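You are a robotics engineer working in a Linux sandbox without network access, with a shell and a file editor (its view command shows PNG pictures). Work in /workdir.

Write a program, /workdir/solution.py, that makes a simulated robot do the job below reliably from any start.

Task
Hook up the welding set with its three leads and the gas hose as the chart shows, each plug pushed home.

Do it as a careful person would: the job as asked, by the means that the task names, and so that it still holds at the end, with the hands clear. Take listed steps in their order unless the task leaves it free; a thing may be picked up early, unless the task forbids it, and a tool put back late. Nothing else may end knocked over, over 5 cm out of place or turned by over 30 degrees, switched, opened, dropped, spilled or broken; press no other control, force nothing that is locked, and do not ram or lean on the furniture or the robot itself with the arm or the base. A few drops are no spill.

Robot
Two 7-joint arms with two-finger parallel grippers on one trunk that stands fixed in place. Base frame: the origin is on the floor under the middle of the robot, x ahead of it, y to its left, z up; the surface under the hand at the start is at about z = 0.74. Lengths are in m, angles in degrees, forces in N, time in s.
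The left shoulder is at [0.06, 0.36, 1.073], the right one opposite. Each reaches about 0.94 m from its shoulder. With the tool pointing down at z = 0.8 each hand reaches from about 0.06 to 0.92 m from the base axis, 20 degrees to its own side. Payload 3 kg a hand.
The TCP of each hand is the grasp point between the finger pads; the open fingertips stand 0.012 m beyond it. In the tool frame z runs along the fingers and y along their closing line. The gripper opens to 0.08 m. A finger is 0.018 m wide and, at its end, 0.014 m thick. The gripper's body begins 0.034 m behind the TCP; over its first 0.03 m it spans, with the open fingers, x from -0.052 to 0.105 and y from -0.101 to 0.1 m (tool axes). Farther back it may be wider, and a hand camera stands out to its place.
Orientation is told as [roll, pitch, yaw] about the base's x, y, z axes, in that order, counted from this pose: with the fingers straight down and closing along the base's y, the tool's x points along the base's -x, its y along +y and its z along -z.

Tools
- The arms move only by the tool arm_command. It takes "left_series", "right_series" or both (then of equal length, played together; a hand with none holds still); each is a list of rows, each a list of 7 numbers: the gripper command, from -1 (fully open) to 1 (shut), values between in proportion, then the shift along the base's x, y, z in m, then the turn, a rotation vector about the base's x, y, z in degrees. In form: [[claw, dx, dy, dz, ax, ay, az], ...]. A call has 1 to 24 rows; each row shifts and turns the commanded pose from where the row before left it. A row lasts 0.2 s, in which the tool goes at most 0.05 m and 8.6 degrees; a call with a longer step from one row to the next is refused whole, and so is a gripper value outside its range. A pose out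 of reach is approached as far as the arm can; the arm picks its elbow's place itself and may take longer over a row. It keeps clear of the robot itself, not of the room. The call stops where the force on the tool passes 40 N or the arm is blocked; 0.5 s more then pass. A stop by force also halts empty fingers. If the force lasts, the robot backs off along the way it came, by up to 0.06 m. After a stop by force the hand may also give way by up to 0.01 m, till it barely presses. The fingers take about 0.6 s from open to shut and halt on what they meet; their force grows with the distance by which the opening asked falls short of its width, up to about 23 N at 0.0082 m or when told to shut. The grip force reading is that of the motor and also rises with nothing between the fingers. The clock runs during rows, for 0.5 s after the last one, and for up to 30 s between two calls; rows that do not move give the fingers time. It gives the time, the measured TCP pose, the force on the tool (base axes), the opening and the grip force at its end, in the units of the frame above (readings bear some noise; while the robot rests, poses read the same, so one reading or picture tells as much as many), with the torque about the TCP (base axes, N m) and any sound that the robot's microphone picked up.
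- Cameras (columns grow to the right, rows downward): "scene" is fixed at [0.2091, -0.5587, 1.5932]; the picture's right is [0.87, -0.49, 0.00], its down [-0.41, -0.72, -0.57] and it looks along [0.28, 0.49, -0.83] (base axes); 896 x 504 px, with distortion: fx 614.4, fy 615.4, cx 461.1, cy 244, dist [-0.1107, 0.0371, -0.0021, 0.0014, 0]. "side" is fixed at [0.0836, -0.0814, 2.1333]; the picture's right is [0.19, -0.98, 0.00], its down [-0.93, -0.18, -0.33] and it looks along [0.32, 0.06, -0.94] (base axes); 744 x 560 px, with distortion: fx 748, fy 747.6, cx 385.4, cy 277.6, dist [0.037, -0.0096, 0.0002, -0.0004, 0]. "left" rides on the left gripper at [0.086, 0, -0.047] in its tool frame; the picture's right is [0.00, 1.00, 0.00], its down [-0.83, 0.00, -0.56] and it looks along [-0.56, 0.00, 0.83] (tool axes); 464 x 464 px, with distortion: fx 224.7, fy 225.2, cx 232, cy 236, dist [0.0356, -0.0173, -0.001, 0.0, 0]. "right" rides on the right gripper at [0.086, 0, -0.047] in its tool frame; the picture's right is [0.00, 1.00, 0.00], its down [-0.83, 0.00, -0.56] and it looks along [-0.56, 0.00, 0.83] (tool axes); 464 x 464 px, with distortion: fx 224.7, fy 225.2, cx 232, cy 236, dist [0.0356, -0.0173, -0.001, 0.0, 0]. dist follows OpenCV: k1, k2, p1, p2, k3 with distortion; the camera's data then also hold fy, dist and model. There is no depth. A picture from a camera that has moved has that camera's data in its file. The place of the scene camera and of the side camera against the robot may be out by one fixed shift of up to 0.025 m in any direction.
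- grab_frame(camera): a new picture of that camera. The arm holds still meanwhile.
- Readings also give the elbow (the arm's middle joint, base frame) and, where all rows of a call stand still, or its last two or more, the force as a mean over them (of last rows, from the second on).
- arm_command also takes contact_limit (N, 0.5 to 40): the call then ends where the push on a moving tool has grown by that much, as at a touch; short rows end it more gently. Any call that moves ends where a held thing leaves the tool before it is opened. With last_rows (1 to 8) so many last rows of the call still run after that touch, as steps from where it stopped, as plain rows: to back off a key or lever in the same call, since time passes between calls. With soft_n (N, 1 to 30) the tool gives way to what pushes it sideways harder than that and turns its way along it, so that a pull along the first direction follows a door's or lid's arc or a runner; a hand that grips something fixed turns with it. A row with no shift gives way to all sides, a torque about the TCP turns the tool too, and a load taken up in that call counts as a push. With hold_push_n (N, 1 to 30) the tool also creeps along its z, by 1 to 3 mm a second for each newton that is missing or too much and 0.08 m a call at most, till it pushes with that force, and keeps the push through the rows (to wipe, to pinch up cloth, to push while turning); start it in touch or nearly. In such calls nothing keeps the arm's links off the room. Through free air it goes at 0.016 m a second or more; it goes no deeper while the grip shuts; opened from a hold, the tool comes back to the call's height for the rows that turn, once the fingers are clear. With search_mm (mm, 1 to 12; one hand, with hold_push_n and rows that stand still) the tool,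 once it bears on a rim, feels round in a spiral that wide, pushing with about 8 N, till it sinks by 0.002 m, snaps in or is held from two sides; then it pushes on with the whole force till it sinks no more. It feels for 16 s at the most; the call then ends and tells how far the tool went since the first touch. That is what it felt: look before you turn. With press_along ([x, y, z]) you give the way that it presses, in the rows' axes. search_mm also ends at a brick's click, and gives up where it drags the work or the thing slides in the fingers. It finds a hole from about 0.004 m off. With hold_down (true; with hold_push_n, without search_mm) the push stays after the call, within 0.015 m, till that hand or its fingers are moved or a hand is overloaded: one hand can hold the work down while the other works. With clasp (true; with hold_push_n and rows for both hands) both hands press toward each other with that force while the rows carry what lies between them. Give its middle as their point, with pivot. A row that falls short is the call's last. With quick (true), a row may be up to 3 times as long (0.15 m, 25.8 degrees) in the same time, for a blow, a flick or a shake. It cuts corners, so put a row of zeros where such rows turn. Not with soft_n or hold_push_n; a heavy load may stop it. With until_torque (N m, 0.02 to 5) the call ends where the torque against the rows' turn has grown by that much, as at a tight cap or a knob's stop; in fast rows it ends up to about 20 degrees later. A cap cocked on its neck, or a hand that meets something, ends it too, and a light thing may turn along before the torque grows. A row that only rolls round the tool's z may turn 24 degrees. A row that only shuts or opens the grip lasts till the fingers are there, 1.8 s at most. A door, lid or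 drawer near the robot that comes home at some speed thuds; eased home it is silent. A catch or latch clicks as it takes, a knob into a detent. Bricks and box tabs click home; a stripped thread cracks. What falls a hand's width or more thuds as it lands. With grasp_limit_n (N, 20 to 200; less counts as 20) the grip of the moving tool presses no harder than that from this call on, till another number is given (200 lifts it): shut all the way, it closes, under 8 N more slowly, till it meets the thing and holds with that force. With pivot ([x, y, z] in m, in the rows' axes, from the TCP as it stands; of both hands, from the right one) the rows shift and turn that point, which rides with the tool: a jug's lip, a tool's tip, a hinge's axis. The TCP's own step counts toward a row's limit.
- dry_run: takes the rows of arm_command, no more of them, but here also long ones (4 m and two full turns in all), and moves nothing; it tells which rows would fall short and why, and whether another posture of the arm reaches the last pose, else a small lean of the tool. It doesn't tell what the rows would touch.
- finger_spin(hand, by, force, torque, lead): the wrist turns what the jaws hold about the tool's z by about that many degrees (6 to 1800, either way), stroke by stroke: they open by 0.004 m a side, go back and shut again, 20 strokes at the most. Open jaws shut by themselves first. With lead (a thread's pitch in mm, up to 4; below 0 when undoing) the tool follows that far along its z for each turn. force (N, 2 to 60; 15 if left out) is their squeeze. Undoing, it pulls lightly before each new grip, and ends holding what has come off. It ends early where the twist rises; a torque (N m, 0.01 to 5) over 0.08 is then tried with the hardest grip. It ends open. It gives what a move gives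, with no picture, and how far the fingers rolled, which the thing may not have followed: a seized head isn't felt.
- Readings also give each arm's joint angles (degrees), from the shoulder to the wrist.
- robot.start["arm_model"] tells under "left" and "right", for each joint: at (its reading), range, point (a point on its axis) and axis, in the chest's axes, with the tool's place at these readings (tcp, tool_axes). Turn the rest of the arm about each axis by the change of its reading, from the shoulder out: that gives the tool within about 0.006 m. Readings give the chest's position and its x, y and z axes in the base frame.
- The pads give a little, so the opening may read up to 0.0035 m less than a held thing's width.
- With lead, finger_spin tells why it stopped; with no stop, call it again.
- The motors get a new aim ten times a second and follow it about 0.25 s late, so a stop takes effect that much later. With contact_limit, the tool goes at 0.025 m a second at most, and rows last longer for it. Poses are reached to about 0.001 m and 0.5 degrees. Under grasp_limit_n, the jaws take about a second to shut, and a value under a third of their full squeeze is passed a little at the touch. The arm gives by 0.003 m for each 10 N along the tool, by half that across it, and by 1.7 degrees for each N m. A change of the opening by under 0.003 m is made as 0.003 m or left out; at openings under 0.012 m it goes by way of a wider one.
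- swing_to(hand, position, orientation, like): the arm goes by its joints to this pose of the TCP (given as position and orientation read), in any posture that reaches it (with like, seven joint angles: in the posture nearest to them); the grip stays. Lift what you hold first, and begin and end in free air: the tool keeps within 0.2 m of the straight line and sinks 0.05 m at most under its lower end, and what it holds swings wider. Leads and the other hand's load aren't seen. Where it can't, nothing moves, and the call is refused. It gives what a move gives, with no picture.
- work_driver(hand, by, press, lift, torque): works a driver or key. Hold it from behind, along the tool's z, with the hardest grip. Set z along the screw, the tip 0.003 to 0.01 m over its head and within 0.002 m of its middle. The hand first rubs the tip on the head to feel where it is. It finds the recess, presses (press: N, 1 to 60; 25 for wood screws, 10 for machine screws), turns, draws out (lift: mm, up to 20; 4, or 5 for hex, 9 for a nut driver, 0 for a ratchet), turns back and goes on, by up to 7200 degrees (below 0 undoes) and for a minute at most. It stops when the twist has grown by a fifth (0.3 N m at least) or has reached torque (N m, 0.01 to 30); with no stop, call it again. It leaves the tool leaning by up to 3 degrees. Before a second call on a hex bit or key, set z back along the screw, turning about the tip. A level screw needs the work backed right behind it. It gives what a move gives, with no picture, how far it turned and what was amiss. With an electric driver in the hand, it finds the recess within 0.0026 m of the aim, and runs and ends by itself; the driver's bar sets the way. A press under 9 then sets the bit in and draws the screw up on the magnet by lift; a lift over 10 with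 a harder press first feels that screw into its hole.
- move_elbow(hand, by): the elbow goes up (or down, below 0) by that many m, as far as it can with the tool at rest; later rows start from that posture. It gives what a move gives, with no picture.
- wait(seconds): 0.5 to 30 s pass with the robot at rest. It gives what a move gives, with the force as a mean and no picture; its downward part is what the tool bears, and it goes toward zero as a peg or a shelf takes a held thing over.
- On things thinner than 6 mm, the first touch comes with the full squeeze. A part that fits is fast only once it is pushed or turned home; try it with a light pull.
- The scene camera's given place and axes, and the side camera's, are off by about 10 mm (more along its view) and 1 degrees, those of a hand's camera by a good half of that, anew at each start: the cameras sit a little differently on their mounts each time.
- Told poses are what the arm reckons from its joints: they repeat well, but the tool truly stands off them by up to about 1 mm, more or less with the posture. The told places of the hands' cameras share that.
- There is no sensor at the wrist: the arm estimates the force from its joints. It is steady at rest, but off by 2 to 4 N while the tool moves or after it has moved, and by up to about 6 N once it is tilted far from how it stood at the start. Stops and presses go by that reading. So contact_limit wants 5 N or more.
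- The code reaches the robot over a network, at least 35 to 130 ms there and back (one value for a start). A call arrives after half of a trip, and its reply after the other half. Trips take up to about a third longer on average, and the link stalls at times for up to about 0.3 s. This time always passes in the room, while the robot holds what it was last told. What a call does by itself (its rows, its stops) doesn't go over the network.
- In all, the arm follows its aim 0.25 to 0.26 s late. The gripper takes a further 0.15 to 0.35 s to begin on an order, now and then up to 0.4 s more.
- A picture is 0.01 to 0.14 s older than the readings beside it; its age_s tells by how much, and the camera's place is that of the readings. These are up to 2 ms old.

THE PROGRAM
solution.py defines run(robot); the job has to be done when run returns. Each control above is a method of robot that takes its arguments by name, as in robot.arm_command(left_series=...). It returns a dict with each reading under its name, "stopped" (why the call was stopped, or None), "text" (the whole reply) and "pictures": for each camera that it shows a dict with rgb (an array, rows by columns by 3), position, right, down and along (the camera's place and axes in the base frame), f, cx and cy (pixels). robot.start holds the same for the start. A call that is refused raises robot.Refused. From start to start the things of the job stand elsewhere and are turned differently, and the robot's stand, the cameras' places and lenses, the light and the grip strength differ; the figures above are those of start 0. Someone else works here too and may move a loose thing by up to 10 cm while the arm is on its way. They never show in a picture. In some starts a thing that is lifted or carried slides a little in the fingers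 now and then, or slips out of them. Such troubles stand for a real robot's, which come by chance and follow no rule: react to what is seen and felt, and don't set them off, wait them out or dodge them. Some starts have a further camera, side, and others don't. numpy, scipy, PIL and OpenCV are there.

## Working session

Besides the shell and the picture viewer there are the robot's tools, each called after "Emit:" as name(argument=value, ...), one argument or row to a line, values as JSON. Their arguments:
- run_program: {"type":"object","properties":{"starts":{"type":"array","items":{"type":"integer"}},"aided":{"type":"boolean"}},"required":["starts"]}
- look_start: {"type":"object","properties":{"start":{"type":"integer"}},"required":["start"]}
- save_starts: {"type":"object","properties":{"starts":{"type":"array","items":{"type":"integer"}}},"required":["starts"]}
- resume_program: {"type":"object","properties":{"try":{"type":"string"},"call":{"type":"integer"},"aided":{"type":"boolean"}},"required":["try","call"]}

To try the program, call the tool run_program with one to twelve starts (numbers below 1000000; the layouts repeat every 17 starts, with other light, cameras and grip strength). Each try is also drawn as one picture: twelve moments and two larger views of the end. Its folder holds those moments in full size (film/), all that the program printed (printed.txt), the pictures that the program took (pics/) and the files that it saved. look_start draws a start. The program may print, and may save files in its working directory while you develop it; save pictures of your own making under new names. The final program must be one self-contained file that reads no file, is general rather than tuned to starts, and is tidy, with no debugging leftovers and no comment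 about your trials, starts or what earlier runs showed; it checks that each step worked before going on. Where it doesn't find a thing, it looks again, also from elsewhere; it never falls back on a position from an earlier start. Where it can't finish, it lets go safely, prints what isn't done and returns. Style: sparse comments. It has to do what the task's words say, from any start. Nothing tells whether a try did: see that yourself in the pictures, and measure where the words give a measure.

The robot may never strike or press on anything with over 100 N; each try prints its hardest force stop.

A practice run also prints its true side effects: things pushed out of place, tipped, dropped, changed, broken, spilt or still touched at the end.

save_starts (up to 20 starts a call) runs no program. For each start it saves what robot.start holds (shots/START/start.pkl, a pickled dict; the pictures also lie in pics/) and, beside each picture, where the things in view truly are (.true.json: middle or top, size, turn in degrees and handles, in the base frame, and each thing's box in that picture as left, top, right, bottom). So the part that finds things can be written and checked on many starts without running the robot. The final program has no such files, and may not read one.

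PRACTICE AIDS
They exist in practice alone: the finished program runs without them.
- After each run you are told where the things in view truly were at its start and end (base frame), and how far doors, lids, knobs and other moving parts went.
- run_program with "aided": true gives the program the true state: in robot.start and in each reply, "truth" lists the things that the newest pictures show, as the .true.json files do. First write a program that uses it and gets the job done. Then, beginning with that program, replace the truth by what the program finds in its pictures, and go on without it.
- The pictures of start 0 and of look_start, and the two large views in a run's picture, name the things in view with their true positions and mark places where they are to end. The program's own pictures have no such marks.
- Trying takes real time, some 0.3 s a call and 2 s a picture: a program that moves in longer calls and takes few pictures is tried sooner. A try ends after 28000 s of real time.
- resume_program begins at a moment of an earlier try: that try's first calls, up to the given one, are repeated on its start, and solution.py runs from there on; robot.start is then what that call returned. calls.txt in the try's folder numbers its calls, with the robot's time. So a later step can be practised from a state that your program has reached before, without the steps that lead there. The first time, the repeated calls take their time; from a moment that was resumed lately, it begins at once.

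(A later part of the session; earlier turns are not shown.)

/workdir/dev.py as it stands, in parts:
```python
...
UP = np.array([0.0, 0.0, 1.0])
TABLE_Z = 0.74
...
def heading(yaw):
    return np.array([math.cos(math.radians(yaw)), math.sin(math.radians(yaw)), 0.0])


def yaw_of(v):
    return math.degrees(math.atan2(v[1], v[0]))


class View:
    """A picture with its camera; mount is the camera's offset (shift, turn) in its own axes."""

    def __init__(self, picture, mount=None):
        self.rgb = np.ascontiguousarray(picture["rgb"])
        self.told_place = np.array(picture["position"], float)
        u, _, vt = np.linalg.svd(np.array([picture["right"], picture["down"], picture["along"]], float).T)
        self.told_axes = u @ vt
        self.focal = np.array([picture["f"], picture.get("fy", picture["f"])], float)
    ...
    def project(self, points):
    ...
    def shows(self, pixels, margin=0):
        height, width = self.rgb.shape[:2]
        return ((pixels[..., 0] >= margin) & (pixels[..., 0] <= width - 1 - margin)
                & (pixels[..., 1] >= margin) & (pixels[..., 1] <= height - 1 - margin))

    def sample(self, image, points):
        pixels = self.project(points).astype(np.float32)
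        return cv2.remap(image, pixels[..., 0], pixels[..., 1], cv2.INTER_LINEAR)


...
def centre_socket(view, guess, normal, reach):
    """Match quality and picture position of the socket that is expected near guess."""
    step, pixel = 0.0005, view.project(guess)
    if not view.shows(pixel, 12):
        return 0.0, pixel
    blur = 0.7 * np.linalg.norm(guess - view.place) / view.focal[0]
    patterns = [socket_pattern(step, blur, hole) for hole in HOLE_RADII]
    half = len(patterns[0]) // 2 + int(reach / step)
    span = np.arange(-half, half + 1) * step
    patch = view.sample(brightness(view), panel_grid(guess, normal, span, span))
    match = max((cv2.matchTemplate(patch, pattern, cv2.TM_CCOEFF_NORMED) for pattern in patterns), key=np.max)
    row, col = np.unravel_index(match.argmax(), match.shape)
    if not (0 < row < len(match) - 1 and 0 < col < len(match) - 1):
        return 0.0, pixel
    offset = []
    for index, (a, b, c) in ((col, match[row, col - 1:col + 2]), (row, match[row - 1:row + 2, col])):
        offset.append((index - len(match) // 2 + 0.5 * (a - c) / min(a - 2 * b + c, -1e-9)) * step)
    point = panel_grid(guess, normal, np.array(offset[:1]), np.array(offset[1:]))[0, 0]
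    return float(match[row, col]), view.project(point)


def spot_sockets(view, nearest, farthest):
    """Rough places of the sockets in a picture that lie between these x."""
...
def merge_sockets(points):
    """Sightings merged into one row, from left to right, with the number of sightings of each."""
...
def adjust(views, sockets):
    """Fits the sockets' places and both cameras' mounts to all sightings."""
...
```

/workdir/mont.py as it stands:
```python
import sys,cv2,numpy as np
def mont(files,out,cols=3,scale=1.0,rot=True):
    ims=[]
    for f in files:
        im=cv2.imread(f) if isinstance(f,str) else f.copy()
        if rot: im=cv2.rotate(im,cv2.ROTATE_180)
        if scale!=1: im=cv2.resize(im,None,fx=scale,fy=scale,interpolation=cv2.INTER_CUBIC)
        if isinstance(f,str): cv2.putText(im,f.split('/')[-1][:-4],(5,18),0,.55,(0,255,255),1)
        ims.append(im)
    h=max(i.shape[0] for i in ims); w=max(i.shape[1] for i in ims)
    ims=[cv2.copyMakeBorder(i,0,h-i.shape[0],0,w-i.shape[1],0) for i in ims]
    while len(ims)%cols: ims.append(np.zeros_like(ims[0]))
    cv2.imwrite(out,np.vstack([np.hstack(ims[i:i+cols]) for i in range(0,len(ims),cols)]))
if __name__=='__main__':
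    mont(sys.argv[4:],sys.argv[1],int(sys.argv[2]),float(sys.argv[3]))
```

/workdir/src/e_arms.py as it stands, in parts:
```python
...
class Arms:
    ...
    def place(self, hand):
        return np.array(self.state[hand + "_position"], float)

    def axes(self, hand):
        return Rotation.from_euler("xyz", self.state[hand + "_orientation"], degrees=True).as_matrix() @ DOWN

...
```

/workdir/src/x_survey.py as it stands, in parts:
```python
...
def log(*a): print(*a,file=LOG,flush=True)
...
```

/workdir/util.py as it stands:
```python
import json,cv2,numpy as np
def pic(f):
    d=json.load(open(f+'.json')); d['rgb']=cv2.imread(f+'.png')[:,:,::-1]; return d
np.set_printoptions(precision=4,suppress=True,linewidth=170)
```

```bash
cd /workdir && cat t_ba.py && cat > ds.py <<'EOF'
import glob,pickle,numpy as np
np.set_printoptions(precision=4,suppress=True,linewidth=170)
RUN={int(d.split('start')[1]):d for d in sorted(glob.glob('/workdir/runs/01[123]_start*'))}
def load(n,M):
    d=RUN[n]; data=pickle.load(open(d+'/data.pkl','rb')); S,m=pickle.load(open(d+'/cal.pkl','rb'))
    V=[]
    for e in data:
        v=M.View(e['pic'],m[e['hand']]); v.hand=e['hand']; v.tag=e['tag']; v.truth=e['truth']; v.opening=e['opening']; V.append(v)
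    T={}
    for v in V:
        for t in v.truth or []:
            if t['name'].endswith('plug'): T[(t['name'],tuple(np.round(t['centre'],3)))]=t
    return V,S,m,list(T.values())
EOF
cat > t_ba2.py <<'EOF'
import sys,pickle,time
import dev as M, numpy as np, ds
for n,d in sorted(ds.RUN.items()):
    if n%2!=int(sys.argv[1]): continue
    data=pickle.load(open(d+'/data.pkl','rb')); V=[]
    for e in data:
        if e['tag'] in('first','cal'):
            v=M.View(e['pic']); v.hand=e['hand']; v.tag=e['tag']; V.append(v)
    t=time.time(); found=[]
    for v in V: found+=M.spot_sockets(v,0.45,0.85) if v.tag=='first' else []
    S,c=M.merge_sockets(found); n0=len(S); X=np.median(S[:,0])
    for v in V: found+=M.spot_sockets(v,X-0.03,X+0.03) if v.tag=='cal' else []
    S,c=M.merge_sockets(found)
    S=S[c>1]
    S,m,k,rms=M.adjust(V,S)
    pickle.dump((S,m),open(d+'/cal.pkl','wb'))
    print(n,n0,len(S),'x',S[:,0].mean().round(4),np.ptp(S[:,0]).round(4),'z',S[:,2].mean().round(4),np.ptp(S[:,2]).round(4),'y0',S[0,1].round(4),-np.diff(S[:,1]),k,round(rms,2),round(time.time()-t,1),flush=True)
EOF
cat src/a_base.py src/b_sockets.py > dev.py; (OMP_NUM_THREADS=1 python3 t_ba2.py 0 > /tmp/a.txt & OMP_NUM_THREADS=1 python3 t_ba2.py 1 > /tmp/b.txt; wait); cat /tmp/a.txt /tmp/b.txt | sort -n
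```

```text
from dev import *
from util import *
import pickle,time,sys
for r in sys.argv[1:]:
    data=pickle.load(open(r+'/data.pkl','rb')); t=time.time()
    V=[]
    for d in data:
        v=View(d['pic']); v.hand=d['hand']; v.tag=d['tag']; V.append(v)
    pts=sum([spot_sockets(v,0.45,0.85) for v in V if v.tag=='first'],[])
    X=np.median(np.array(pts)[:,0]); print(time.time()-t)
    pts+=sum([spot_sockets(v,X-0.04,X+0.04) for v in V if v.tag=='cal'],[])
    S,n=merge_sockets(pts); print(n,time.time()-t)
    S,m,n,e=adjust([v for v in V if v.tag!='top'],S); print(S.T*1000,n,e,time.time()-t)
    print({k:np.r_[x[:3]*1000,np.degrees(x[3:])].round(2) for k,x in m.items()}, np.diff(S[:,1])*1000)
    pickle.dump((S,m),open(r+'/cal.pkl','wb'))
0 8 8 x 0.5748 0.0008 z 0.7901 0.0008 y0 0.2537 [0.1216 0.0627 0.0626 0.1133 0.0626 0.0625 0.1211] [ 6  9 10 12 12 10  8  6] 0.41 2.9
1 8 8 x 0.6746 0.0018 z 0.7906 0.0006 y0 0.3058 [0.1219 0.0629 0.0631 0.1142 0.0634 0.0633 0.1229] [ 6  9 10 12 12 10  9  7] 0.4 2.8
2 8 8 x 0.5744 0.0013 z 0.7903 0.0014 y0 0.256 [0.1225 0.0632 0.0632 0.1145 0.0633 0.0633 0.1225] [ 6  9  9 12 12  9  8  6] 0.31 2.9
3 8 8 x 0.6252 0.0026 z 0.7908 0.0006 y0 0.3026 [0.1212 0.0624 0.0625 0.1131 0.0627 0.0627 0.1215] [ 6  9 10 12 12 10  9  6] 0.45 2.8
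4 8 8 x 0.5748 0.0018 z 0.7902 0.0006 y0 0.2544 [0.1216 0.0628 0.0628 0.1138 0.063  0.0628 0.1218] [ 7  9  9  8 12 10  8  7] 0.4 2.9
5 8 8 x 0.675 0.0006 z 0.7906 0.0014 y0 0.4054 [0.1221 0.063  0.0631 0.1142 0.0632 0.0631 0.1223] [ 7  8 10 12 12  9  9  7] 0.34 2.8
6 8 8 x 0.6746 0.0018 z 0.7908 0.0012 y0 0.3063 [0.1225 0.0633 0.0634 0.1146 0.0635 0.0633 0.1226] [ 7  9 10 12 12 10  9  7] 0.39 2.9
7 8 8 x 0.624 0.0024 z 0.7904 0.0015 y0 0.2551 [0.1223 0.0631 0.063  0.1137 0.0628 0.0626 0.1211] [ 7  9 10 12 12 10  8  6] 0.39 2.8
8 8 8 x 0.6751 0.0004 z 0.7909 0.0006 y0 0.3035 [0.1217 0.0628 0.0627 0.1133 0.0627 0.0625 0.1211] [ 6 10 10 12 12 10  9  6] 0.28 2.8
9 8 8 x 0.7249 0.002 z 0.7908 0.0026 y0 0.254 [0.1215 0.0627 0.0628 0.1135 0.0629 0.063  0.1222] [ 6  9 10 12 12 10  9  6] 0.47 2.9
10 8 8 x 0.5747 0.0011 z 0.7901 0.0015 y0 0.4053 [0.1216 0.0628 0.0629 0.1139 0.063  0.063  0.1223] [ 6  8  9 12 12 10  9  6] 0.29 2.8
11 8 8 x 0.5249 0.002 z 0.7906 0.0018 y0 0.2562 [0.1222 0.0631 0.0632 0.1144 0.0632 0.0633 0.1225] [ 5  9  9  9 10  9  8  6] 0.33 2.8
12 8 8 x 0.5249 0.0004 z 0.7905 0.0012 y0 0.4048 [0.122  0.0628 0.0629 0.1135 0.0626 0.0627 0.1208] [ 7  8  9 11 12  9  9  6] 0.49 2.8
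13 8 8 x 0.5749 0.0012 z 0.7908 0.0003 y0 0.4045 [0.1219 0.0629 0.0629 0.1138 0.0628 0.0629 0.1217] [ 7  8  9 11 12  9  9  5] 0.29 2.8
14 8 8 x 0.6752 0.0014 z 0.7901 0.001 y0 0.3528 [0.1214 0.0626 0.0627 0.1133 0.0625 0.0624 0.1211] [ 5  8  9  9 11 10  9  7] 0.47 2.9
15 8 8 x 0.5752 0.0019 z 0.7909 0.0007 y0 0.2557 [0.1219 0.063  0.0631 0.1143 0.0632 0.0632 0.1224] [ 5  9  9 12 11  8  8  6] 0.34 2.9
16 8 8 x 0.6752 0.0002 z 0.7902 0.0018 y0 0.2564 [0.1227 0.0633 0.0633 0.1146 0.0634 0.0633 0.1225] [ 7  9 10 12 12  9  8  6] 0.39 2.9
```

```bash
cd /workdir && cat > t_ortho.py <<'EOF'
import dev as M, numpy as np, ds, cv2, sys
from mont import mont
def ortho(V,S,z=0.748,step=0.001):
    X=S[:,0].mean(); Y=S[:,1].mean()
    xs=np.arange(X+0.04,X-0.42,-step); ys=np.arange(Y+0.47,Y-0.47,-step)
    G=np.stack(np.broadcast_arrays(xs[:,None],ys[None,:],z),-1)
    best=np.full(G.shape[:2],-1.0); out=np.zeros(G.shape,np.uint8)
    for v in V:
        p=v.project(G); d=G-v.place; w=-d[...,2]/np.linalg.norm(d,axis=-1)
        w[~v.shows(p,2)|(p[...,1]>300)]=-2
        im=v.sample(v.rgb,G); m=w>best; out[m]=im[m]; best[m]=w[m]
    return out
if __name__=='__main__':
    ims=[]
    for n in map(int,sys.argv[1:]):
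        V,S,m,T=ds.load(n,M)
        o=ortho([v for v in V if v.tag=='top'],S)[:,:,::-1].copy(); cv2.putText(o,str(n),(10,30),0,1,(0,255,255),2); ims.append(o)
    mont(ims,'v/o.png',2,1.0,False)
EOF
python3 t_ortho.py 1 2 3 4 5 8
```

```text
(no output)
```

View /workdir/v/o.png

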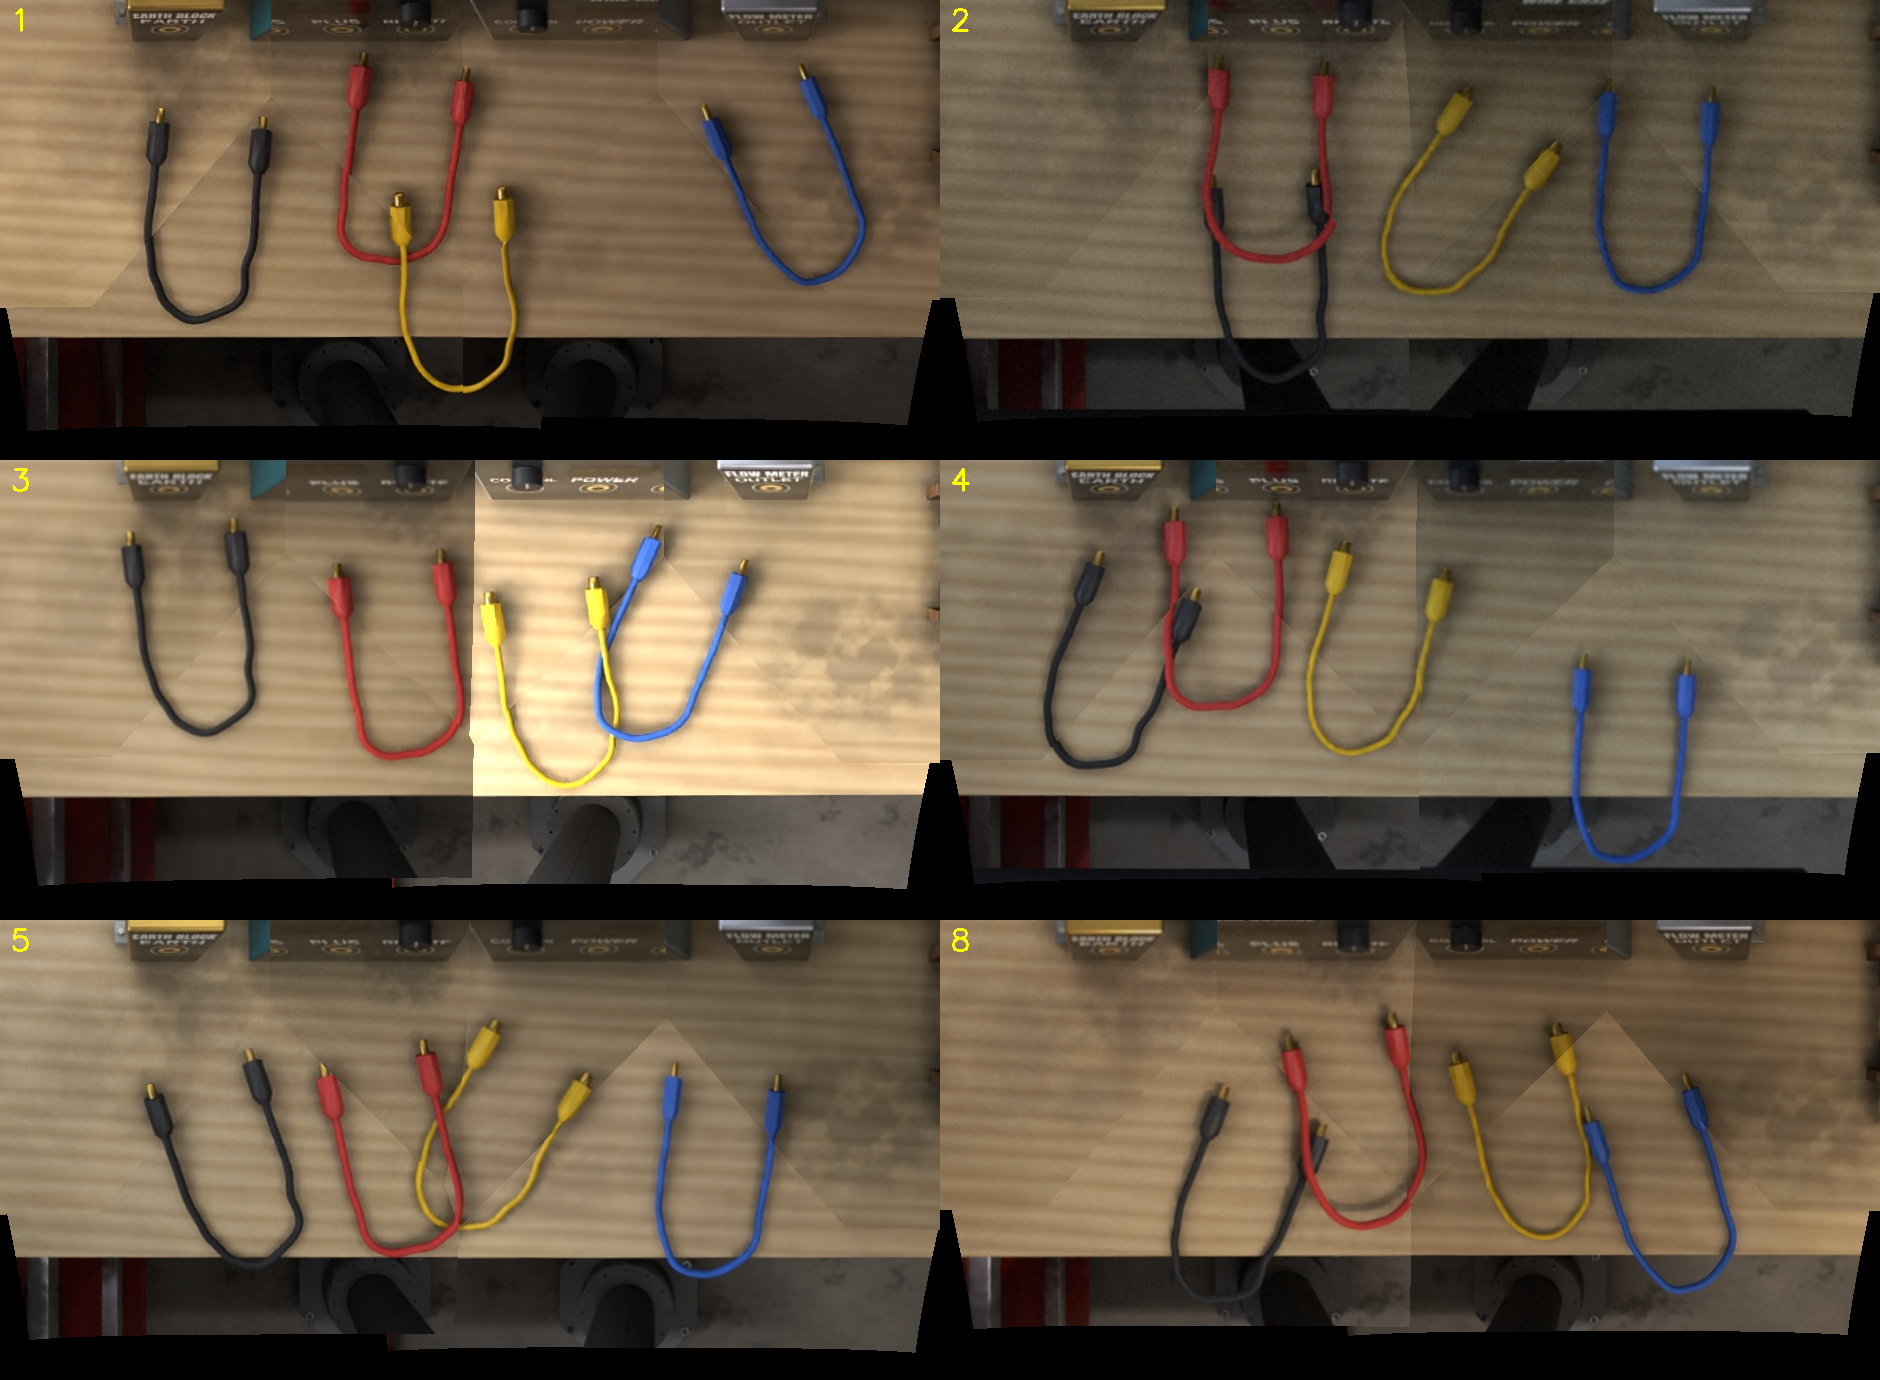

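```bash
cd /workdir && python3 t_ortho.py 9 11 12 14 15 16
```

```text
(no output)
```

View /workdir/v/o.png

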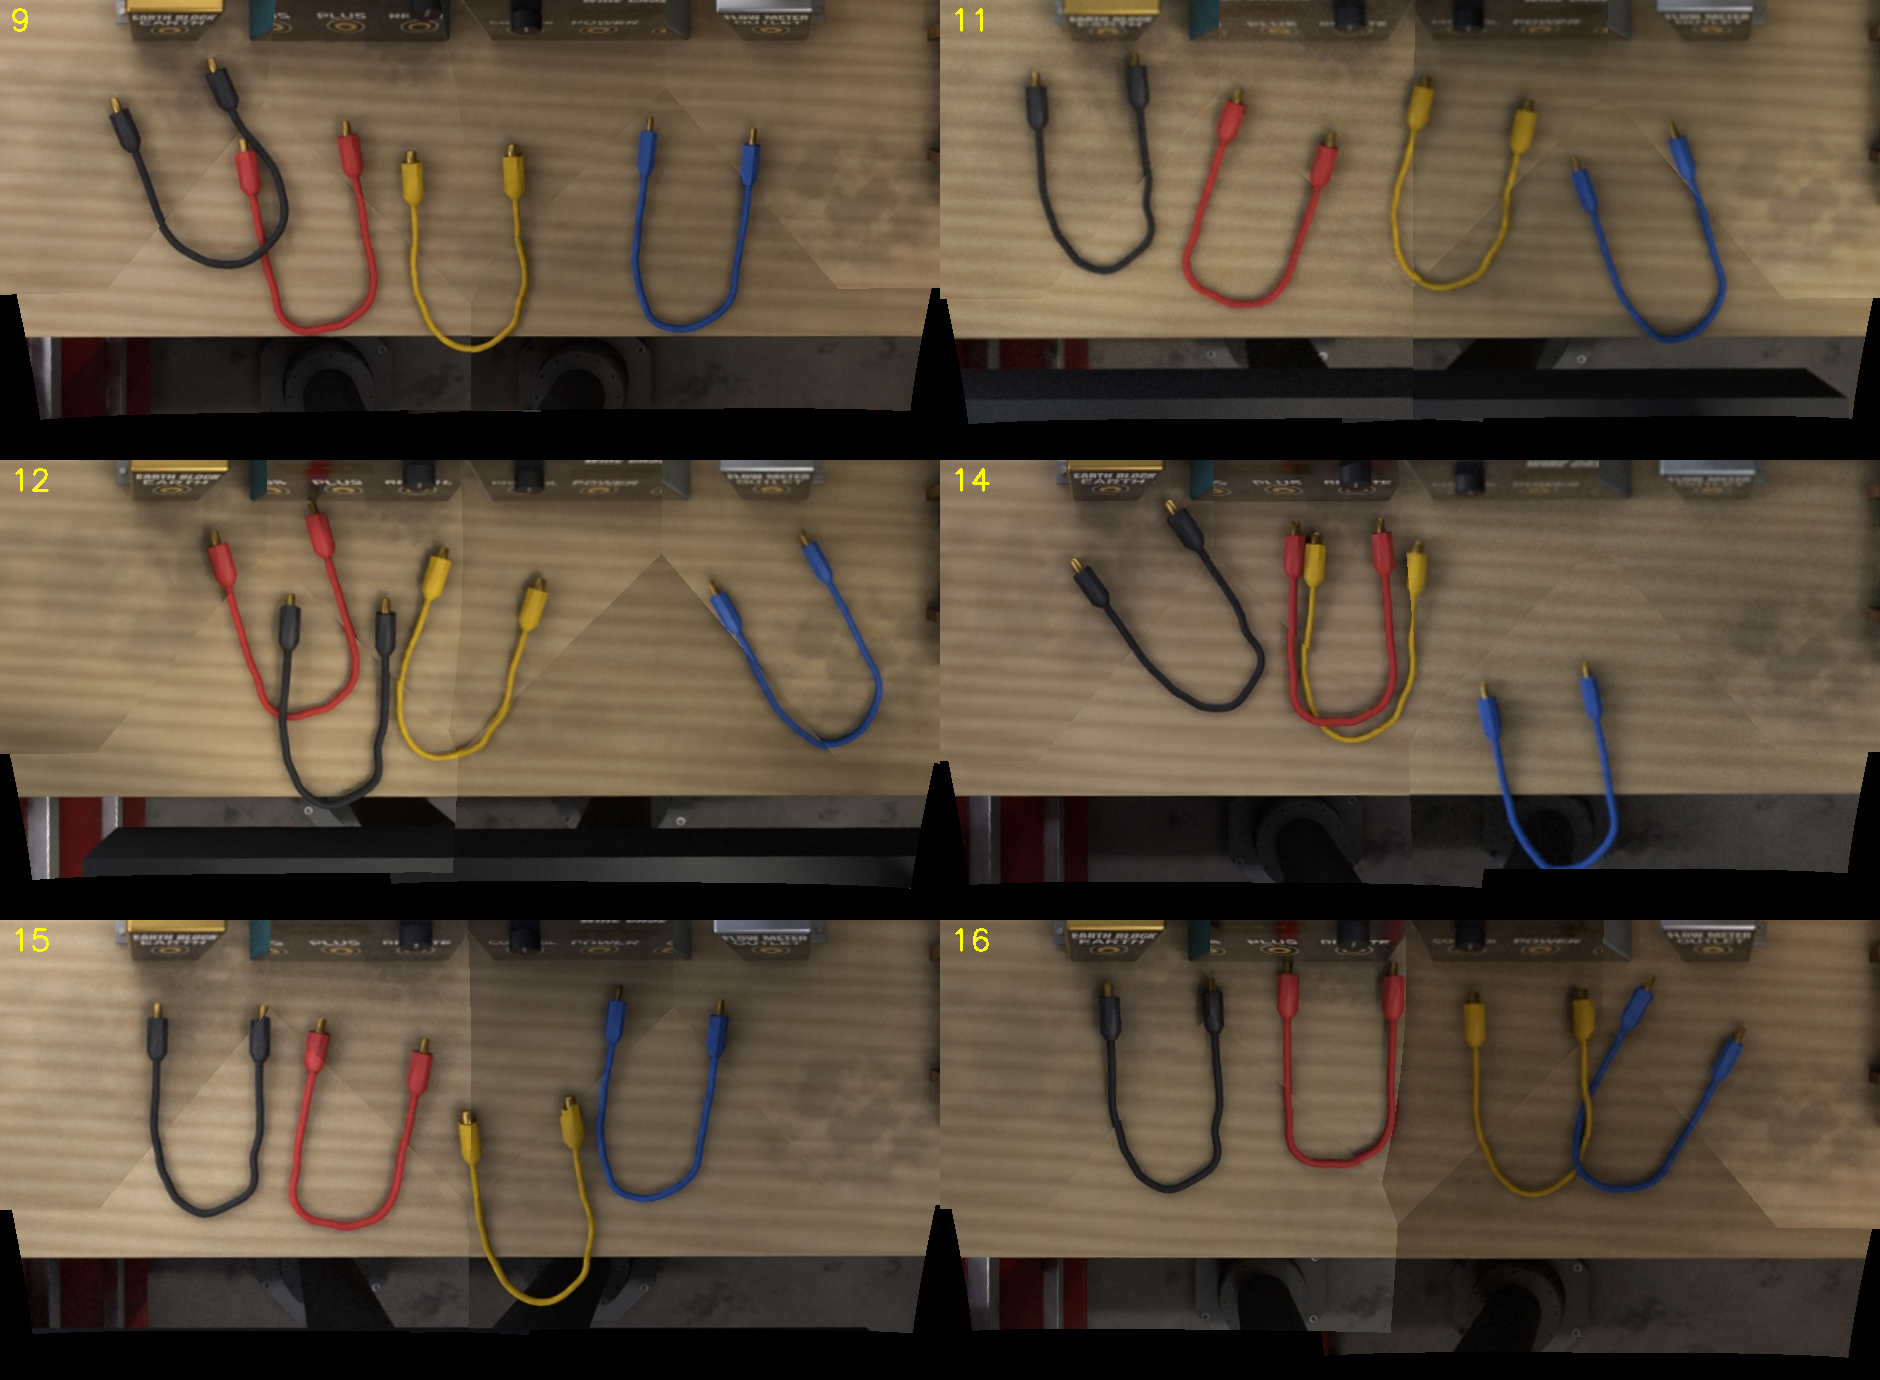

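```bash
cd /workdir && cat > t_col.py <<'EOF'
import dev as M, numpy as np, ds, cv2, sys
rows=[]
for n in range(17):
    V,S,m,T=ds.load(n,M); X=S[:,0].mean(); Y=S[:,1].mean()
    if n==0: print(T[0])
    for h in M.HANDS:
        acc={}
        for v in V:
            if v.tag!='top' or v.hand!=h: continue
            G=np.stack(np.broadcast_arrays(np.arange(X-0.25,X-0.03,0.005)[:,None],np.arange(Y-0.4,Y+0.4,0.005)[None,:],0.74),-1)
            p=v.project(G); ok=v.shows(p,2)&(p[...,1]<295)
            tab=np.median(v.sample(v.rgb,G)[ok],0)
            L=np.log(v.rgb.astype(np.float32)+8)-np.log(tab+8).astype(np.float32)
            for t in T:
                u=M.heading(t['yaw_deg']+90 if 'yaw_deg' in t else t['yaw']+90); c=np.array(t['centre']); w=np.cross(M.UP,u)
                P=c+np.arange(-0.012,0.008,0.002)[:,None,None]*u+np.arange(-0.005,0.0051,0.001)[None,:,None]*w
                p=v.project(P)
                if not(v.shows(p,2)&(p[...,1]<295)).all(): continue
                acc.setdefault(t['name'][:3],[]).append(v.sample(L,P).reshape(-1,3))
        s=f"{n:2d} {h[0]} {tab.astype(int)} "
        for k in('bla','red','yel','blu'):
            if k in acc:
                a=np.vstack(acc[k]); f=np.c_[a[:,0]-a[:,1],a[:,2]-a[:,1],a[:,1]]
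                s+=f"{k} {np.median(f,0).round(2)} "
        print(s)
EOF
python3 t_col.py
```

```text
{'name': 'black plug', 'centre': [0.544, 0.336, 0.75], 'size': [0.02, 0.02, 0.056], 'yaw': -119.0, 'tilt': 90, 'foot_top_z': [0.74, 0.76]}
 0 l [126 109  87] bla [-0.16  0.3  -0.75] red [ 0.78  0.23 -0.67] yel [ 0.04 -0.86  0.21] blu [-0.53  0.8  -0.24] 
 0 r [113  97  77] red [ 0.76  0.23 -0.77] yel [ 0.07 -0.85  0.11] blu [-0.55  0.83 -0.3 ] 
 1 l [123  99  73] bla [-0.15  0.3  -0.87] red [ 0.74  0.25 -0.6 ] yel [ 0.04 -1.04  0.35] 
 1 r [125 100  75] bla [-0.13  0.26 -0.92] red [ 0.82  0.2  -0.96] yel [ 0.08 -1.12  0.  ] blu [-0.59  0.84 -0.34] 
 2 l [103  90  72] bla [-0.13  0.28 -0.81] red [ 0.76  0.24 -0.65] yel [ 0.05 -0.9   0.25] blu [-0.55  0.82 -0.23] 
 2 r [90 78 61] bla [ 0.78  0.18 -1.04] red [ 0.79  0.19 -0.79] yel [ 0.06 -0.83  0.22] blu [-0.55  0.8  -0.35] 
 3 l [144 121  92] bla [-0.15  0.3  -0.76] red [ 0.73  0.24 -0.51] yel [ 0.04 -0.8   0.29] blu [-0.59  0.84 -0.38] 
 3 r [241 204 158] red [ 0.78  0.2  -0.87] yel [-0.08 -0.86  0.15] blu [-0.58  0.8  -0.39] 
 4 l [128 112  89] bla [-0.16  0.3  -0.74] red [ 0.75  0.25 -0.62] yel [ 0.04 -0.82  0.26] blu [-0.54  0.83 -0.26] 
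 4 r [113 102  83] red [ 0.74  0.21 -0.83] yel [ 0.06 -0.8   0.13] blu [-0.52  0.81 -0.27] 
 5 l [135 116  89] bla [-0.14  0.28 -0.87] red [ 0.78  0.23 -0.62] yel [ 0.05 -0.8   0.24] 
 5 r [125 108  84] bla [-0.12  0.27 -0.77] red [ 0.82  0.2  -0.68] yel [ 0.06 -0.85  0.26] blu [-0.54  0.81 -0.34] 
 6 l [110  92  70] bla [-0.16  0.27 -0.77] red [ 0.78  0.24 -0.68] yel [ 0.05 -0.84  0.14] blu [-0.59  0.86 -0.46] 
 6 r [105  88  67] red [ 0.81  0.19 -0.67] yel [ 0.07 -0.86  0.18] blu [-0.54  0.82 -0.37] 
 7 l [118 100  76] bla [-0.15  0.28 -0.75] red [ 0.78  0.24 -0.65] yel [ 0.04 -0.75  0.23] 
 7 r [93 80 62] bla [-0.14  0.27 -0.76] red [ 0.84  0.22 -0.76] yel [ 0.06 -0.89  0.21] blu [-0.56  0.83 -0.32] 
 8 l [136 110  81] bla [-0.14  0.28 -0.83] red [ 0.79  0.23 -0.68] yel [ 0.06 -0.97  0.1 ] blu [-0.58  0.86 -0.42] 
 8 r [116  92  66] bla [-0.15  0.27 -0.73] red [ 0.81  0.21 -0.63] yel [ 0.05 -0.95  0.17] blu [-0.55  0.84 -0.41] 
 9 l [122 101  77] bla [-0.16  0.3  -0.74] red [ 0.78  0.24 -0.58] yel [ 0.04 -0.85  0.26] blu [-0.51  0.82 -0.3 ] 
 9 r [115  95  70] red [ 0.83  0.17 -0.76] yel [ 0.09 -1.01  0.1 ] blu [-0.54  0.82 -0.32] 
10 l [132 118  94] bla [-0.16  0.3  -0.8 ] red [ 0.79  0.24 -0.63] yel [ 0.05 -0.89  0.25] blu [-0.61  0.87 -0.3 ] 
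10 r [118 103  80] red [ 0.76  0.22 -0.74] yel [ 0.06 -0.86  0.13] blu [-0.58  0.84 -0.3 ] 
11 l [135 112  82] bla [-0.16  0.28 -0.78] red [ 0.76  0.24 -0.65] yel [ 0.04 -0.82  0.16] blu [-0.54  0.84 -0.42] 
11 r [113  95  71] red [ 0.75  0.19 -0.61] yel [ 0.06 -0.87  0.14] blu [-0.57  0.84 -0.4 ] 
12 l [145 121  89] bla [-0.15  0.29 -0.73] red [ 0.79  0.23 -0.66] yel [ 0.05 -0.86  0.16] 
12 r [133 111  81] bla [-0.14  0.27 -0.71] red [ 0.82  0.21 -0.87] yel [ 0.05 -0.85  0.23] blu [-0.57  0.83 -0.46] 
13 l [128 109  82] bla [-0.16  0.3  -0.77] red [ 0.79  0.24 -0.71] yel [ 0.04 -0.92  0.23] blu [-0.57  0.83 -0.25] 
13 r [125 108  79] bla [-0.14  0.29 -0.78] red [ 0.7   0.23 -0.65] yel [ 0.06 -0.84  0.23] blu [-0.55  0.83 -0.28] 
14 l [122 102  82] bla [-0.16  0.3  -0.87] red [ 0.75  0.24 -0.63] yel [ 0.04 -0.76  0.22] blu [-0.62  0.85 -0.26] 
14 r [115 100  78] red [ 0.76  0.22 -0.7 ] yel [ 0.07 -0.8   0.2 ] blu [-0.57  0.84 -0.34] 
15 l [127 108  87] bla [-0.15  0.28 -0.69] red [ 0.78  0.22 -0.58] yel [ 0.05 -0.84  0.26] blu [-0.5   0.78 -0.4 ] 
15 r [99 84 67] red [ 0.76  0.2  -0.75] yel [ 0.08 -0.9   0.13] blu [-0.55  0.81 -0.41] 
16 l [114  96  73] bla [-0.15  0.28 -0.84] red [ 0.79  0.23 -0.76] yel [ 0.07 -0.91 -0.05] 
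16 r [87 69 51] bla [-0.14  0.24 -0.68] red [ 0.82  0.2  -0.76] yel [ 0.07 -0.96  0.18] blu [-0.58  0.82 -0.36] 
```

```bash
cd /workdir && python3 - <<'EOF'
import re
s=open('src/a_base.py').read()
i=s.index('class View:')
s=s[:i]+'''def ramp(value, low, high):
    return np.clip((value - low) / (high - low), 0, 1)


def grid(xs, ys, zs):
    return np.stack(np.meshgrid(xs, ys, zs, indexing="ij"), -1)


class View:
    """An undistorted picture with its camera; mount is the camera's offset (shift, turn) in its own axes."""

    def __init__(self, picture, hand, mount):
        self.hand = hand
        self.focal = picture["f"]
        self.lens = np.array([[picture["f"], 0, picture["cx"]], [0, picture.get("fy", picture["f"]), picture["cy"]], [0, 0, 1]])
        rgb = np.ascontiguousarray(picture["rgb"])
        self.size = rgb.shape[1::-1]
        maps = cv2.initUndistortRectifyMap(self.lens, np.array(picture.get("dist", np.zeros(5)), float), None,
                                           self.lens, self.size, cv2.CV_32FC1)
        self.rgb = cv2.remap(rgb, *maps, cv2.INTER_CUBIC, borderMode=cv2.BORDER_REPLICATE)
        self.told_place = np.array(picture["position"], float)
        u, _, vt = np.linalg.svd(np.array([picture["right"], picture["down"], picture["along"]], float).T)
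        self.told_axes = u @ vt
        self.remount(mount)

    def remount(self, mount):
        self.place = self.told_place + self.told_axes @ mount[:3]
        self.axes = self.told_axes @ Rotation.from_rotvec(mount[3:]).as_matrix()

    def project(self, points):
        q = (np.asarray(points, float) - self.place) @ (self.axes @ self.lens.T)
        return np.where(q[..., 2:] > 1e-3, q[..., :2] / np.maximum(q[..., 2:], 1e-3), -1e3)

    def rays(self):
        cols, rows = np.meshgrid(np.arange(self.size[0]), np.arange(self.size[1]))
        return np.stack([cols, rows, np.ones_like(cols)], -1) @ (self.axes @ np.linalg.inv(self.lens)).T

    def shows(self, pixels, margin=0):
        return ((pixels >= margin) & (pixels <= np.array(self.size) - 1 - margin)).all(-1)

    def sample(self, image, points):
        pixels = self.project(points).astype(np.float32)
        return cv2.remap(image, pixels[..., 0], pixels[..., 1], cv2.INTER_LINEAR)
'''
open('src/a_base.py','w').write(s)
s=open('src/b_sockets.py').read().replace('view.focal[0]','view.focal')
open('src/b_sockets.py','w').write(s)
s=open('ds.py').read().replace("M.View(e['pic'],m[e['hand']]); v.hand=e['hand'];","M.View(e['pic'],e['hand'],m[e['hand']]);")
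open('ds.py','w').write(s)
s=open('t_ba2.py').read().replace("M.View(e['pic']); v.hand=e['hand'];","M.View(e['pic'],e['hand'],np.zeros(6));")
open('t_ba2.py','w').write(s)
EOF
cat > src/c_leads.py <<'EOF'


# Leads: colour against the bench top, carved out in space; plugs by their outline

COLOURS = ("black", "red", "yellow", "blue")
PLUG_RADIUS = {"black": 0.010, "red": 0.010, "yellow": 0.0095, "blue": 0.0085}
PIN_LENGTH = {"black": 0.014, "red": 0.014, "yellow": 0.011, "blue": 0.015}
BODY_LENGTH, PLUG_LENGTH, CABLE_RADIUS = 0.0325, 0.0425, 0.0035
FINGER_SLOPE = 0.26
CELL = 0.002


def disc(radius):
    return cv2.getStructuringElement(cv2.MORPH_ELLIPSE, (2 * radius + 1,) * 2)


def bench_colour(view, panel):
    zone = grid(panel.x - np.arange(0.02, 0.25, 0.005), panel.y + np.arange(-0.45, 0.45, 0.005), [TABLE_Z])[:, :, 0]
    pixels = view.project(zone)
    seen = view.shows(pixels, 2) & (pixels[..., 1] < view.lens[1, 2] + FINGER_SLOPE * view.focal)
    return np.median(view.sample(view.rgb, zone)[seen], 0) if seen.any() else np.median(view.rgb, (0, 1))


def paint(view, panel):
    """Adds to a view how much each pixel shows of each lead, and where it surely shows none."""
    level = np.log(cv2.GaussianBlur(view.rgb.astype(np.float32), (0, 0), 0.6) + 8) - np.log(bench_colour(view, panel) + 8)
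    warm, cool, light = level[..., 0] - level[..., 1], level[..., 2] - level[..., 1], level[..., 1]
    red = ramp(warm, 0.2, 0.55)
    yellow = ramp(-cool, 0.2, 0.55) * (1 - red)
    blue = ramp(cool - warm + 0.3 * light, 0.4, 0.8)
    grey = ramp(cv2.GaussianBlur(cool - warm, (0, 0), 0.7), 0.08, 0.26) * ramp(-light, 0.2, 0.5)
    black = grey * (1 - cv2.dilate(blue, disc(2)))
    clear = 1 - np.clip(red + yellow + blue + grey, 0, 1)
    rays = view.rays()
    ground_x = view.place[0] + rays[..., 0] * (TABLE_Z - view.place[2]) / np.minimum(rays[..., 2], -1e-3)
    wood = ((clear > 0.7) & (np.hypot(warm, cool) < 0.2) & (ground_x < panel.x)).astype(np.uint8)
    backed = cv2.morphologyEx(cv2.morphologyEx(wood, cv2.MORPH_OPEN, disc(2)), cv2.MORPH_CLOSE, disc(30))
    free = (np.arange(len(rays)) < view.lens[1, 2] + FINGER_SLOPE * view.focal)[:, None]
    view.leads = (np.dstack([black, red, yellow, blue]) * (backed * free)[..., None]).astype(np.float32)
    view.clear = (clear * free).astype(np.float32)
    view.signed = {colour: view.leads[..., k] - view.clear for k, colour in enumerate(COLOURS)}
    return view


def carve(views, panel):
    """For each colour the cells that all pictures agree its lead fills, and the cells' origin."""
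    origin = np.array([panel.x - 0.36, panel.y - 0.52, TABLE_Z + 0.003])
    shape = (180, 520, 50)
    filled = np.zeros((len(COLOURS),) + shape, bool)
    for level in range(shape[2]):
        votes, doubts = np.zeros(shape[:2] + (len(COLOURS),), np.float32), np.zeros(shape[:2], np.float32)
        for view in views:
            plane = np.array([[0, CELL, 0], [CELL, 0, 0], origin + level * CELL * UP - view.place]).T
            warp = dict(M=view.lens @ view.axes.T @ plane, dsize=shape[1::-1], flags=cv2.INTER_LINEAR | cv2.WARP_INVERSE_MAP)
            votes += cv2.warpPerspective(view.leads, **warp)
            doubts += cv2.warpPerspective(view.clear, **warp)
        filled[..., level] = np.moveaxis(votes > 1.7 + 4 * doubts[..., None], -1, 0)
    for cells in filled:
        labels, _ = ndimage.label(cells, np.ones((3, 3, 3)))
        cells &= (np.bincount(labels.ravel()) >= 60)[labels]
    return dict(zip(COLOURS, filled)), origin


class Plug:
    """face is the middle of the body's front, way points along the pin."""

    def __init__(self, colour, face, way, quality=0.0):
        self.colour, self.face, self.way, self.quality = colour, face, way, quality
        self.middle = face - way * BODY_LENGTH / 2
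        self.yaw, self.pitch = yaw_of(way), math.degrees(math.asin(way[2]))


def outline(radius):
    """Points (along, across, toward the visible rim) just inside (+1) and outside (-1) a plug's outline."""
    points = []
    for sign, gap in ((1, -0.0016), (-1, 0.0018)):
        for side in (1, -1):
            points += [(-back, side * (radius + gap), 0, sign) for back in np.linspace(0.002, BODY_LENGTH - 0.003, 6)]
            points += [(gap, side * radius * math.cos(a), radius * math.sin(a), sign) for a in (0.35, 0.6, 0.85)]
    for side in (1, -1):
        points += [(-back, side * 0.0075, 0, -1) for back in (PLUG_LENGTH + 0.002, PLUG_LENGTH + 0.006)]
        points += [(-BODY_LENGTH - 0.003, side * 0.004, 0, 1)]
    points += [(-back, 0, 0, 1) for back in (0.01, 0.025, PLUG_LENGTH, PLUG_LENGTH + 0.006, PLUG_LENGTH + 0.012)]
    return np.array(points + [(0.021, 0, 0, -1), (0.026, 0, 0, -1)])


def match_plugs(views, colour, faces, ways):
    """How well each of these plug poses fits the pictures, up to about 1."""
    points = outline(PLUG_RADIUS[colour])
    total, known = np.zeros(len(faces)), np.zeros(len(faces))
    for view in views:
        sight = faces - view.place
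        across = np.cross(ways, sight)
        across /= np.linalg.norm(across, axis=1)[:, None]
        rim = np.cross(across, ways) * -np.sign(np.sum(ways * sight, 1))[:, None]
        spots = faces[:, None] + points[:, :3] @ np.stack([ways, across, rim], 1)
        values = view.sample(view.signed[colour], spots)
        total += values @ points[:, 3]
        known += np.abs(values).sum(1)
    return total / (0.5 * known + 0.5 * known.max() + 0.3 * len(points))


def fit_plug(views, colour, middle, yaw, pitch=0.0, spread=(0.004, 15.0)):
    """The plug pose near this one that fits the pictures best."""
    random = np.random.default_rng(0)
    mean = np.array([*middle, yaw, pitch])
    scatter = np.diag(np.array([spread[0]] * 3 + [spread[1]] * 2) ** 2)
    for _ in range(14):
        tries = random.multivariate_normal(mean, scatter, 160)
        tries[0] = mean
        turned, raised = np.radians(tries[:, 3]), np.radians(tries[:, 4])
        ways = np.c_[np.cos(turned) * np.cos(raised), np.sin(turned) * np.cos(raised), np.sin(raised)]
        faces = tries[:, :3] + ways * BODY_LENGTH / 2
        scores = match_plugs(views, colour, faces, ways)
        best = tries[np.argsort(-scores)[:24]]
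        scatter = 0.25 * scatter + 0.75 * (best - mean).T @ (best - mean) / len(best)
        mean = best.mean(0)
    return Plug(colour, faces[0], ways[0], float(scores[0]))


def find_plugs(views, colour, cells, origin):
    """The two plugs of a lead, or as many of them as show."""
    bulk = ndimage.gaussian_filter(cells[::2, ::2, ::2].astype(np.float32), 0.005 / (2 * CELL), mode="constant")
    peaks = np.argwhere((bulk == ndimage.maximum_filter(bulk, 11)) & (bulk > 0.3))
    points = origin + np.argwhere(cells) * CELL
    found = []
    for peak in sorted(peaks, key=lambda index: -bulk[tuple(index)])[:4]:
        middle = origin + peak * 2 * CELL
        near = points[np.linalg.norm(points - middle, axis=1) < 0.03]
        yaw = yaw_of(np.linalg.eigh(np.cov(near[:, :2].T))[1][:, -1])
        seeing = [view for view in views if view.shows(view.project(middle))]
        found += [fit_plug(seeing, colour, middle, yaw + flip) for flip in (0, 180)]
    plugs = []
    for plug in sorted(found, key=lambda plug: -plug.quality):
        if plug.quality > 0.3 and all(np.linalg.norm(plug.middle - other.middle) > 0.018 for other in plugs):
            plugs.append(plug)
    return plugs
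EOF
cat > t_lead.py <<'EOF'
import dev as M, numpy as np, ds, cv2, sys, time, types
from mont import mont
COL={'black':(60,60,60),'red':(0,0,255),'yellow':(0,220,220),'blue':(255,80,0)}
def draw(cells,origin,plugs):
    top=np.full((180,520,3),255,np.uint8); side=np.full((50,520,3),235,np.uint8)
    for c,v in cells.items():
        top[v.any(2)]=COL[c]; side[v.any(0).T]=COL[c]
    im=np.vstack([top[::-1,::-1],side[::-1,::-1]]); im=cv2.resize(im,None,fx=1.75,fy=1.75,interpolation=0)
    for p in plugs:
        f=lambda q:(int((519.5-(q[1]-origin[1])/M.CELL)*1.75),int((179.5-(q[0]-origin[0])/M.CELL)*1.75))
        cv2.arrowedLine(im,f(p.face-p.way*.04),f(p.face+p.way*.014),(0,200,0),1); cv2.putText(im,'%.2f'%p.quality,f(p.face+[0,-.014,0]),0,.4,(0,120,0),1)
    return im
if __name__=='__main__':
  ims=[]; E=[]
  for n in map(int,sys.argv[1:]):
    V,S,m,T=ds.load(n,M); P=types.SimpleNamespace(x=S[:,0].mean(),y=S[:,1].mean())
    t=time.time(); W=[M.paint(v,P) for v in V if v.tag=='top']; t1=time.time()
    cells,o=M.carve(W,P); t2=time.time()
    pl=sum([M.find_plugs(W,c,cells[c],o) for c in M.COLOURS],[]); t3=time.time()
    im=draw(cells,o,pl); cv2.putText(im,str(n),(10,30),0,1,(0,0,0),2); ims.append(im)
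    s='';used=[]
    for tr in T:
        c=tr['name'].split()[0]; u=M.heading(tr['yaw']+90); face=np.array(tr['centre'])+u*(tr['size'][2]/2-M.PIN_LENGTH[c])
        cand=[p for p in pl if p.colour==c]
        if not cand: s+=f' MISS {c}'; continue
        p=min(cand,key=lambda p:np.linalg.norm(p.face-face)); d=p.face-face; used.append(p)
        e=[d@u*1e3,d@np.cross(M.UP,u)*1e3,d[2]*1e3,(p.yaw-tr['yaw']-90+180)%360-180,p.pitch,p.quality]; E.append([M.COLOURS.index(c)]+e)
        if max(map(abs,e[:3]))>2.5 or max(map(abs,e[3:5]))>4 or e[5]<0.55: s+=f' {c} {np.round(e,2)} t{tr["tilt"]}'
    print(n,np.round([t1-t,t2-t1,t3-t2],1),s,'extra',[(p.colour,round(p.quality,2)) for p in pl if p not in used])
  E=np.array(E)
  for k in range(4): print(M.COLOURS[k],np.median(E[E[:,0]==k,1:],0).round(2),E[E[:,0]==k,1:].std(0).round(2))
  mont(ims[:8],'v/o.png',2,1.0,False)
EOF
cat src/a_base.py src/b_sockets.py src/c_leads.py > dev.py; (OMP_NUM_THREADS=1 python3 t_ba2.py 0 > /tmp/a.txt & OMP_NUM_THREADS=1 python3 t_ba2.py 1 > /tmp/b.txt; wait); cat /tmp/a.txt /tmp/b.txt | sort -n | head -4; python3 t_lead.py 1 2 3 4 8 9 12 14
```

```text
0 8 8 x 0.5748 0.0008 z 0.7901 0.0007 y0 0.2537 [0.1216 0.0626 0.0626 0.1133 0.0626 0.0624 0.1211] [ 6  9 10 12 12 10  8  6] 0.41 2.6
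1 8 8 x 0.6746 0.0019 z 0.7906 0.0006 y0 0.3058 [0.1219 0.0629 0.0631 0.1143 0.0634 0.0633 0.1229] [ 6  9 10 12 12 10  9  7] 0.39 2.6
2 8 8 x 0.5744 0.0013 z 0.7903 0.0015 y0 0.256 [0.1225 0.0632 0.0632 0.1145 0.0633 0.0633 0.1225] [ 6  9  9 12 12  9  8  6] 0.3 2.6
3 8 8 x 0.6252 0.0026 z 0.7908 0.0006 y0 0.3026 [0.1212 0.0624 0.0625 0.1131 0.0627 0.0627 0.1215] [ 6  9 10 12 12 10  9  6] 0.44 2.6
1 [0.2 0.8 0.6]  black [-2.34 -0.29  3.83 -1.82  3.98  0.78] t90 extra [('black', 0.49), ('black', 0.36), ('red', 0.42), ('red', 0.41), ('blue', 0.39), ('blue', 0.37)]
2 [0.2 0.8 0.6]  black [-4.76  0.9   4.76  0.23  1.51  0.78] t90 black [-3.19  1.34  1.16  0.51 -3.95  0.81] t90 blue [-2.58  0.42  0.66  0.38 -1.55  0.91] t90 extra [('black', 0.59), ('black', 0.48), ('red', 0.52), ('red', 0.42), ('blue', 0.43), ('blue', 0.37)]
3 [0.2 0.7 0.6]  black [-2.68 -0.98 -0.82  2.26 -5.37  0.73] t90 extra [('black', 0.56), ('black', 0.42), ('red', 0.34), ('blue', 0.59), ('blue', 0.52)]
4 [0.2 0.8 0.5]  black [-0.85  0.53 -1.24  0.46 -4.93  0.88] t90 black [-1.22 -0.02  2.53 -1.55  2.61  0.84] t90 blue [-2.71 -0.11 -1.51 -1.97 -3.09  0.88] t90 extra [('black', 0.64), ('black', 0.36), ('red', 0.47), ('red', 0.4)]
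8 [0.2 0.8 0.6]  black [-1.7   1.14  1.88 -1.33 -4.33  0.77] t90 red [ 0.32 -0.23  2.79 -0.69  8.93  0.92] t99 extra [('black', 0.56), ('black', 0.45), ('red', 0.56)]
9 [0.2 0.8 0.6]  black [  -2.02 -103.54    1.93    0.75    2.48    0.88] t90 extra [('black', 0.61), ('black', 0.5), ('black', 0.43), ('red', 0.37), ('red', 0.31), ('red', 0.31), ('blue', 0.39), ('blue', 0.38), ('blue', 0.37)]
12 [0.2 0.8 0.7]  black [-2.38  0.39  1.53  0.53 -5.29  0.9 ] t86 blue [ 0.3  -0.18 -4.22 -2.77 -6.02  0.87] t90 extra [('black', 0.47), ('black', 0.42), ('red', 0.36), ('red', 0.34), ('yellow', 0.35), ('blue', 0.41), ('blue', 0.37)]
14 [0.2 0.8 0.6]  black [-2.61 -1.51 -0.71 -0.36  3.01  0.89] t90 black [-2.05 -2.37  1.96 -1.96  4.22  0.86] t90 extra [('black', 0.63), ('black', 0.35), ('red', 0.55), ('red', 0.49), ('red', 0.47)]
black [-1.87  0.18  1.93  0.23  0.33  0.83] [ 0.95 25.08  1.63  1.18  3.47  0.06]
red [-0.28 -0.24  0.49 -0.03 -1.05  0.92] [0.62 0.68 1.2  0.81 2.72 0.03]
yellow [ 0.61 -0.06  0.12 -0.29 -0.55  0.9 ] [0.82 0.61 0.8  0.74 1.36 0.03]
blue [-0.86  0.01 -0.24 -0.46 -1.78  0.89] [0.98 0.75 1.54 1.06 2.41 0.01]
```

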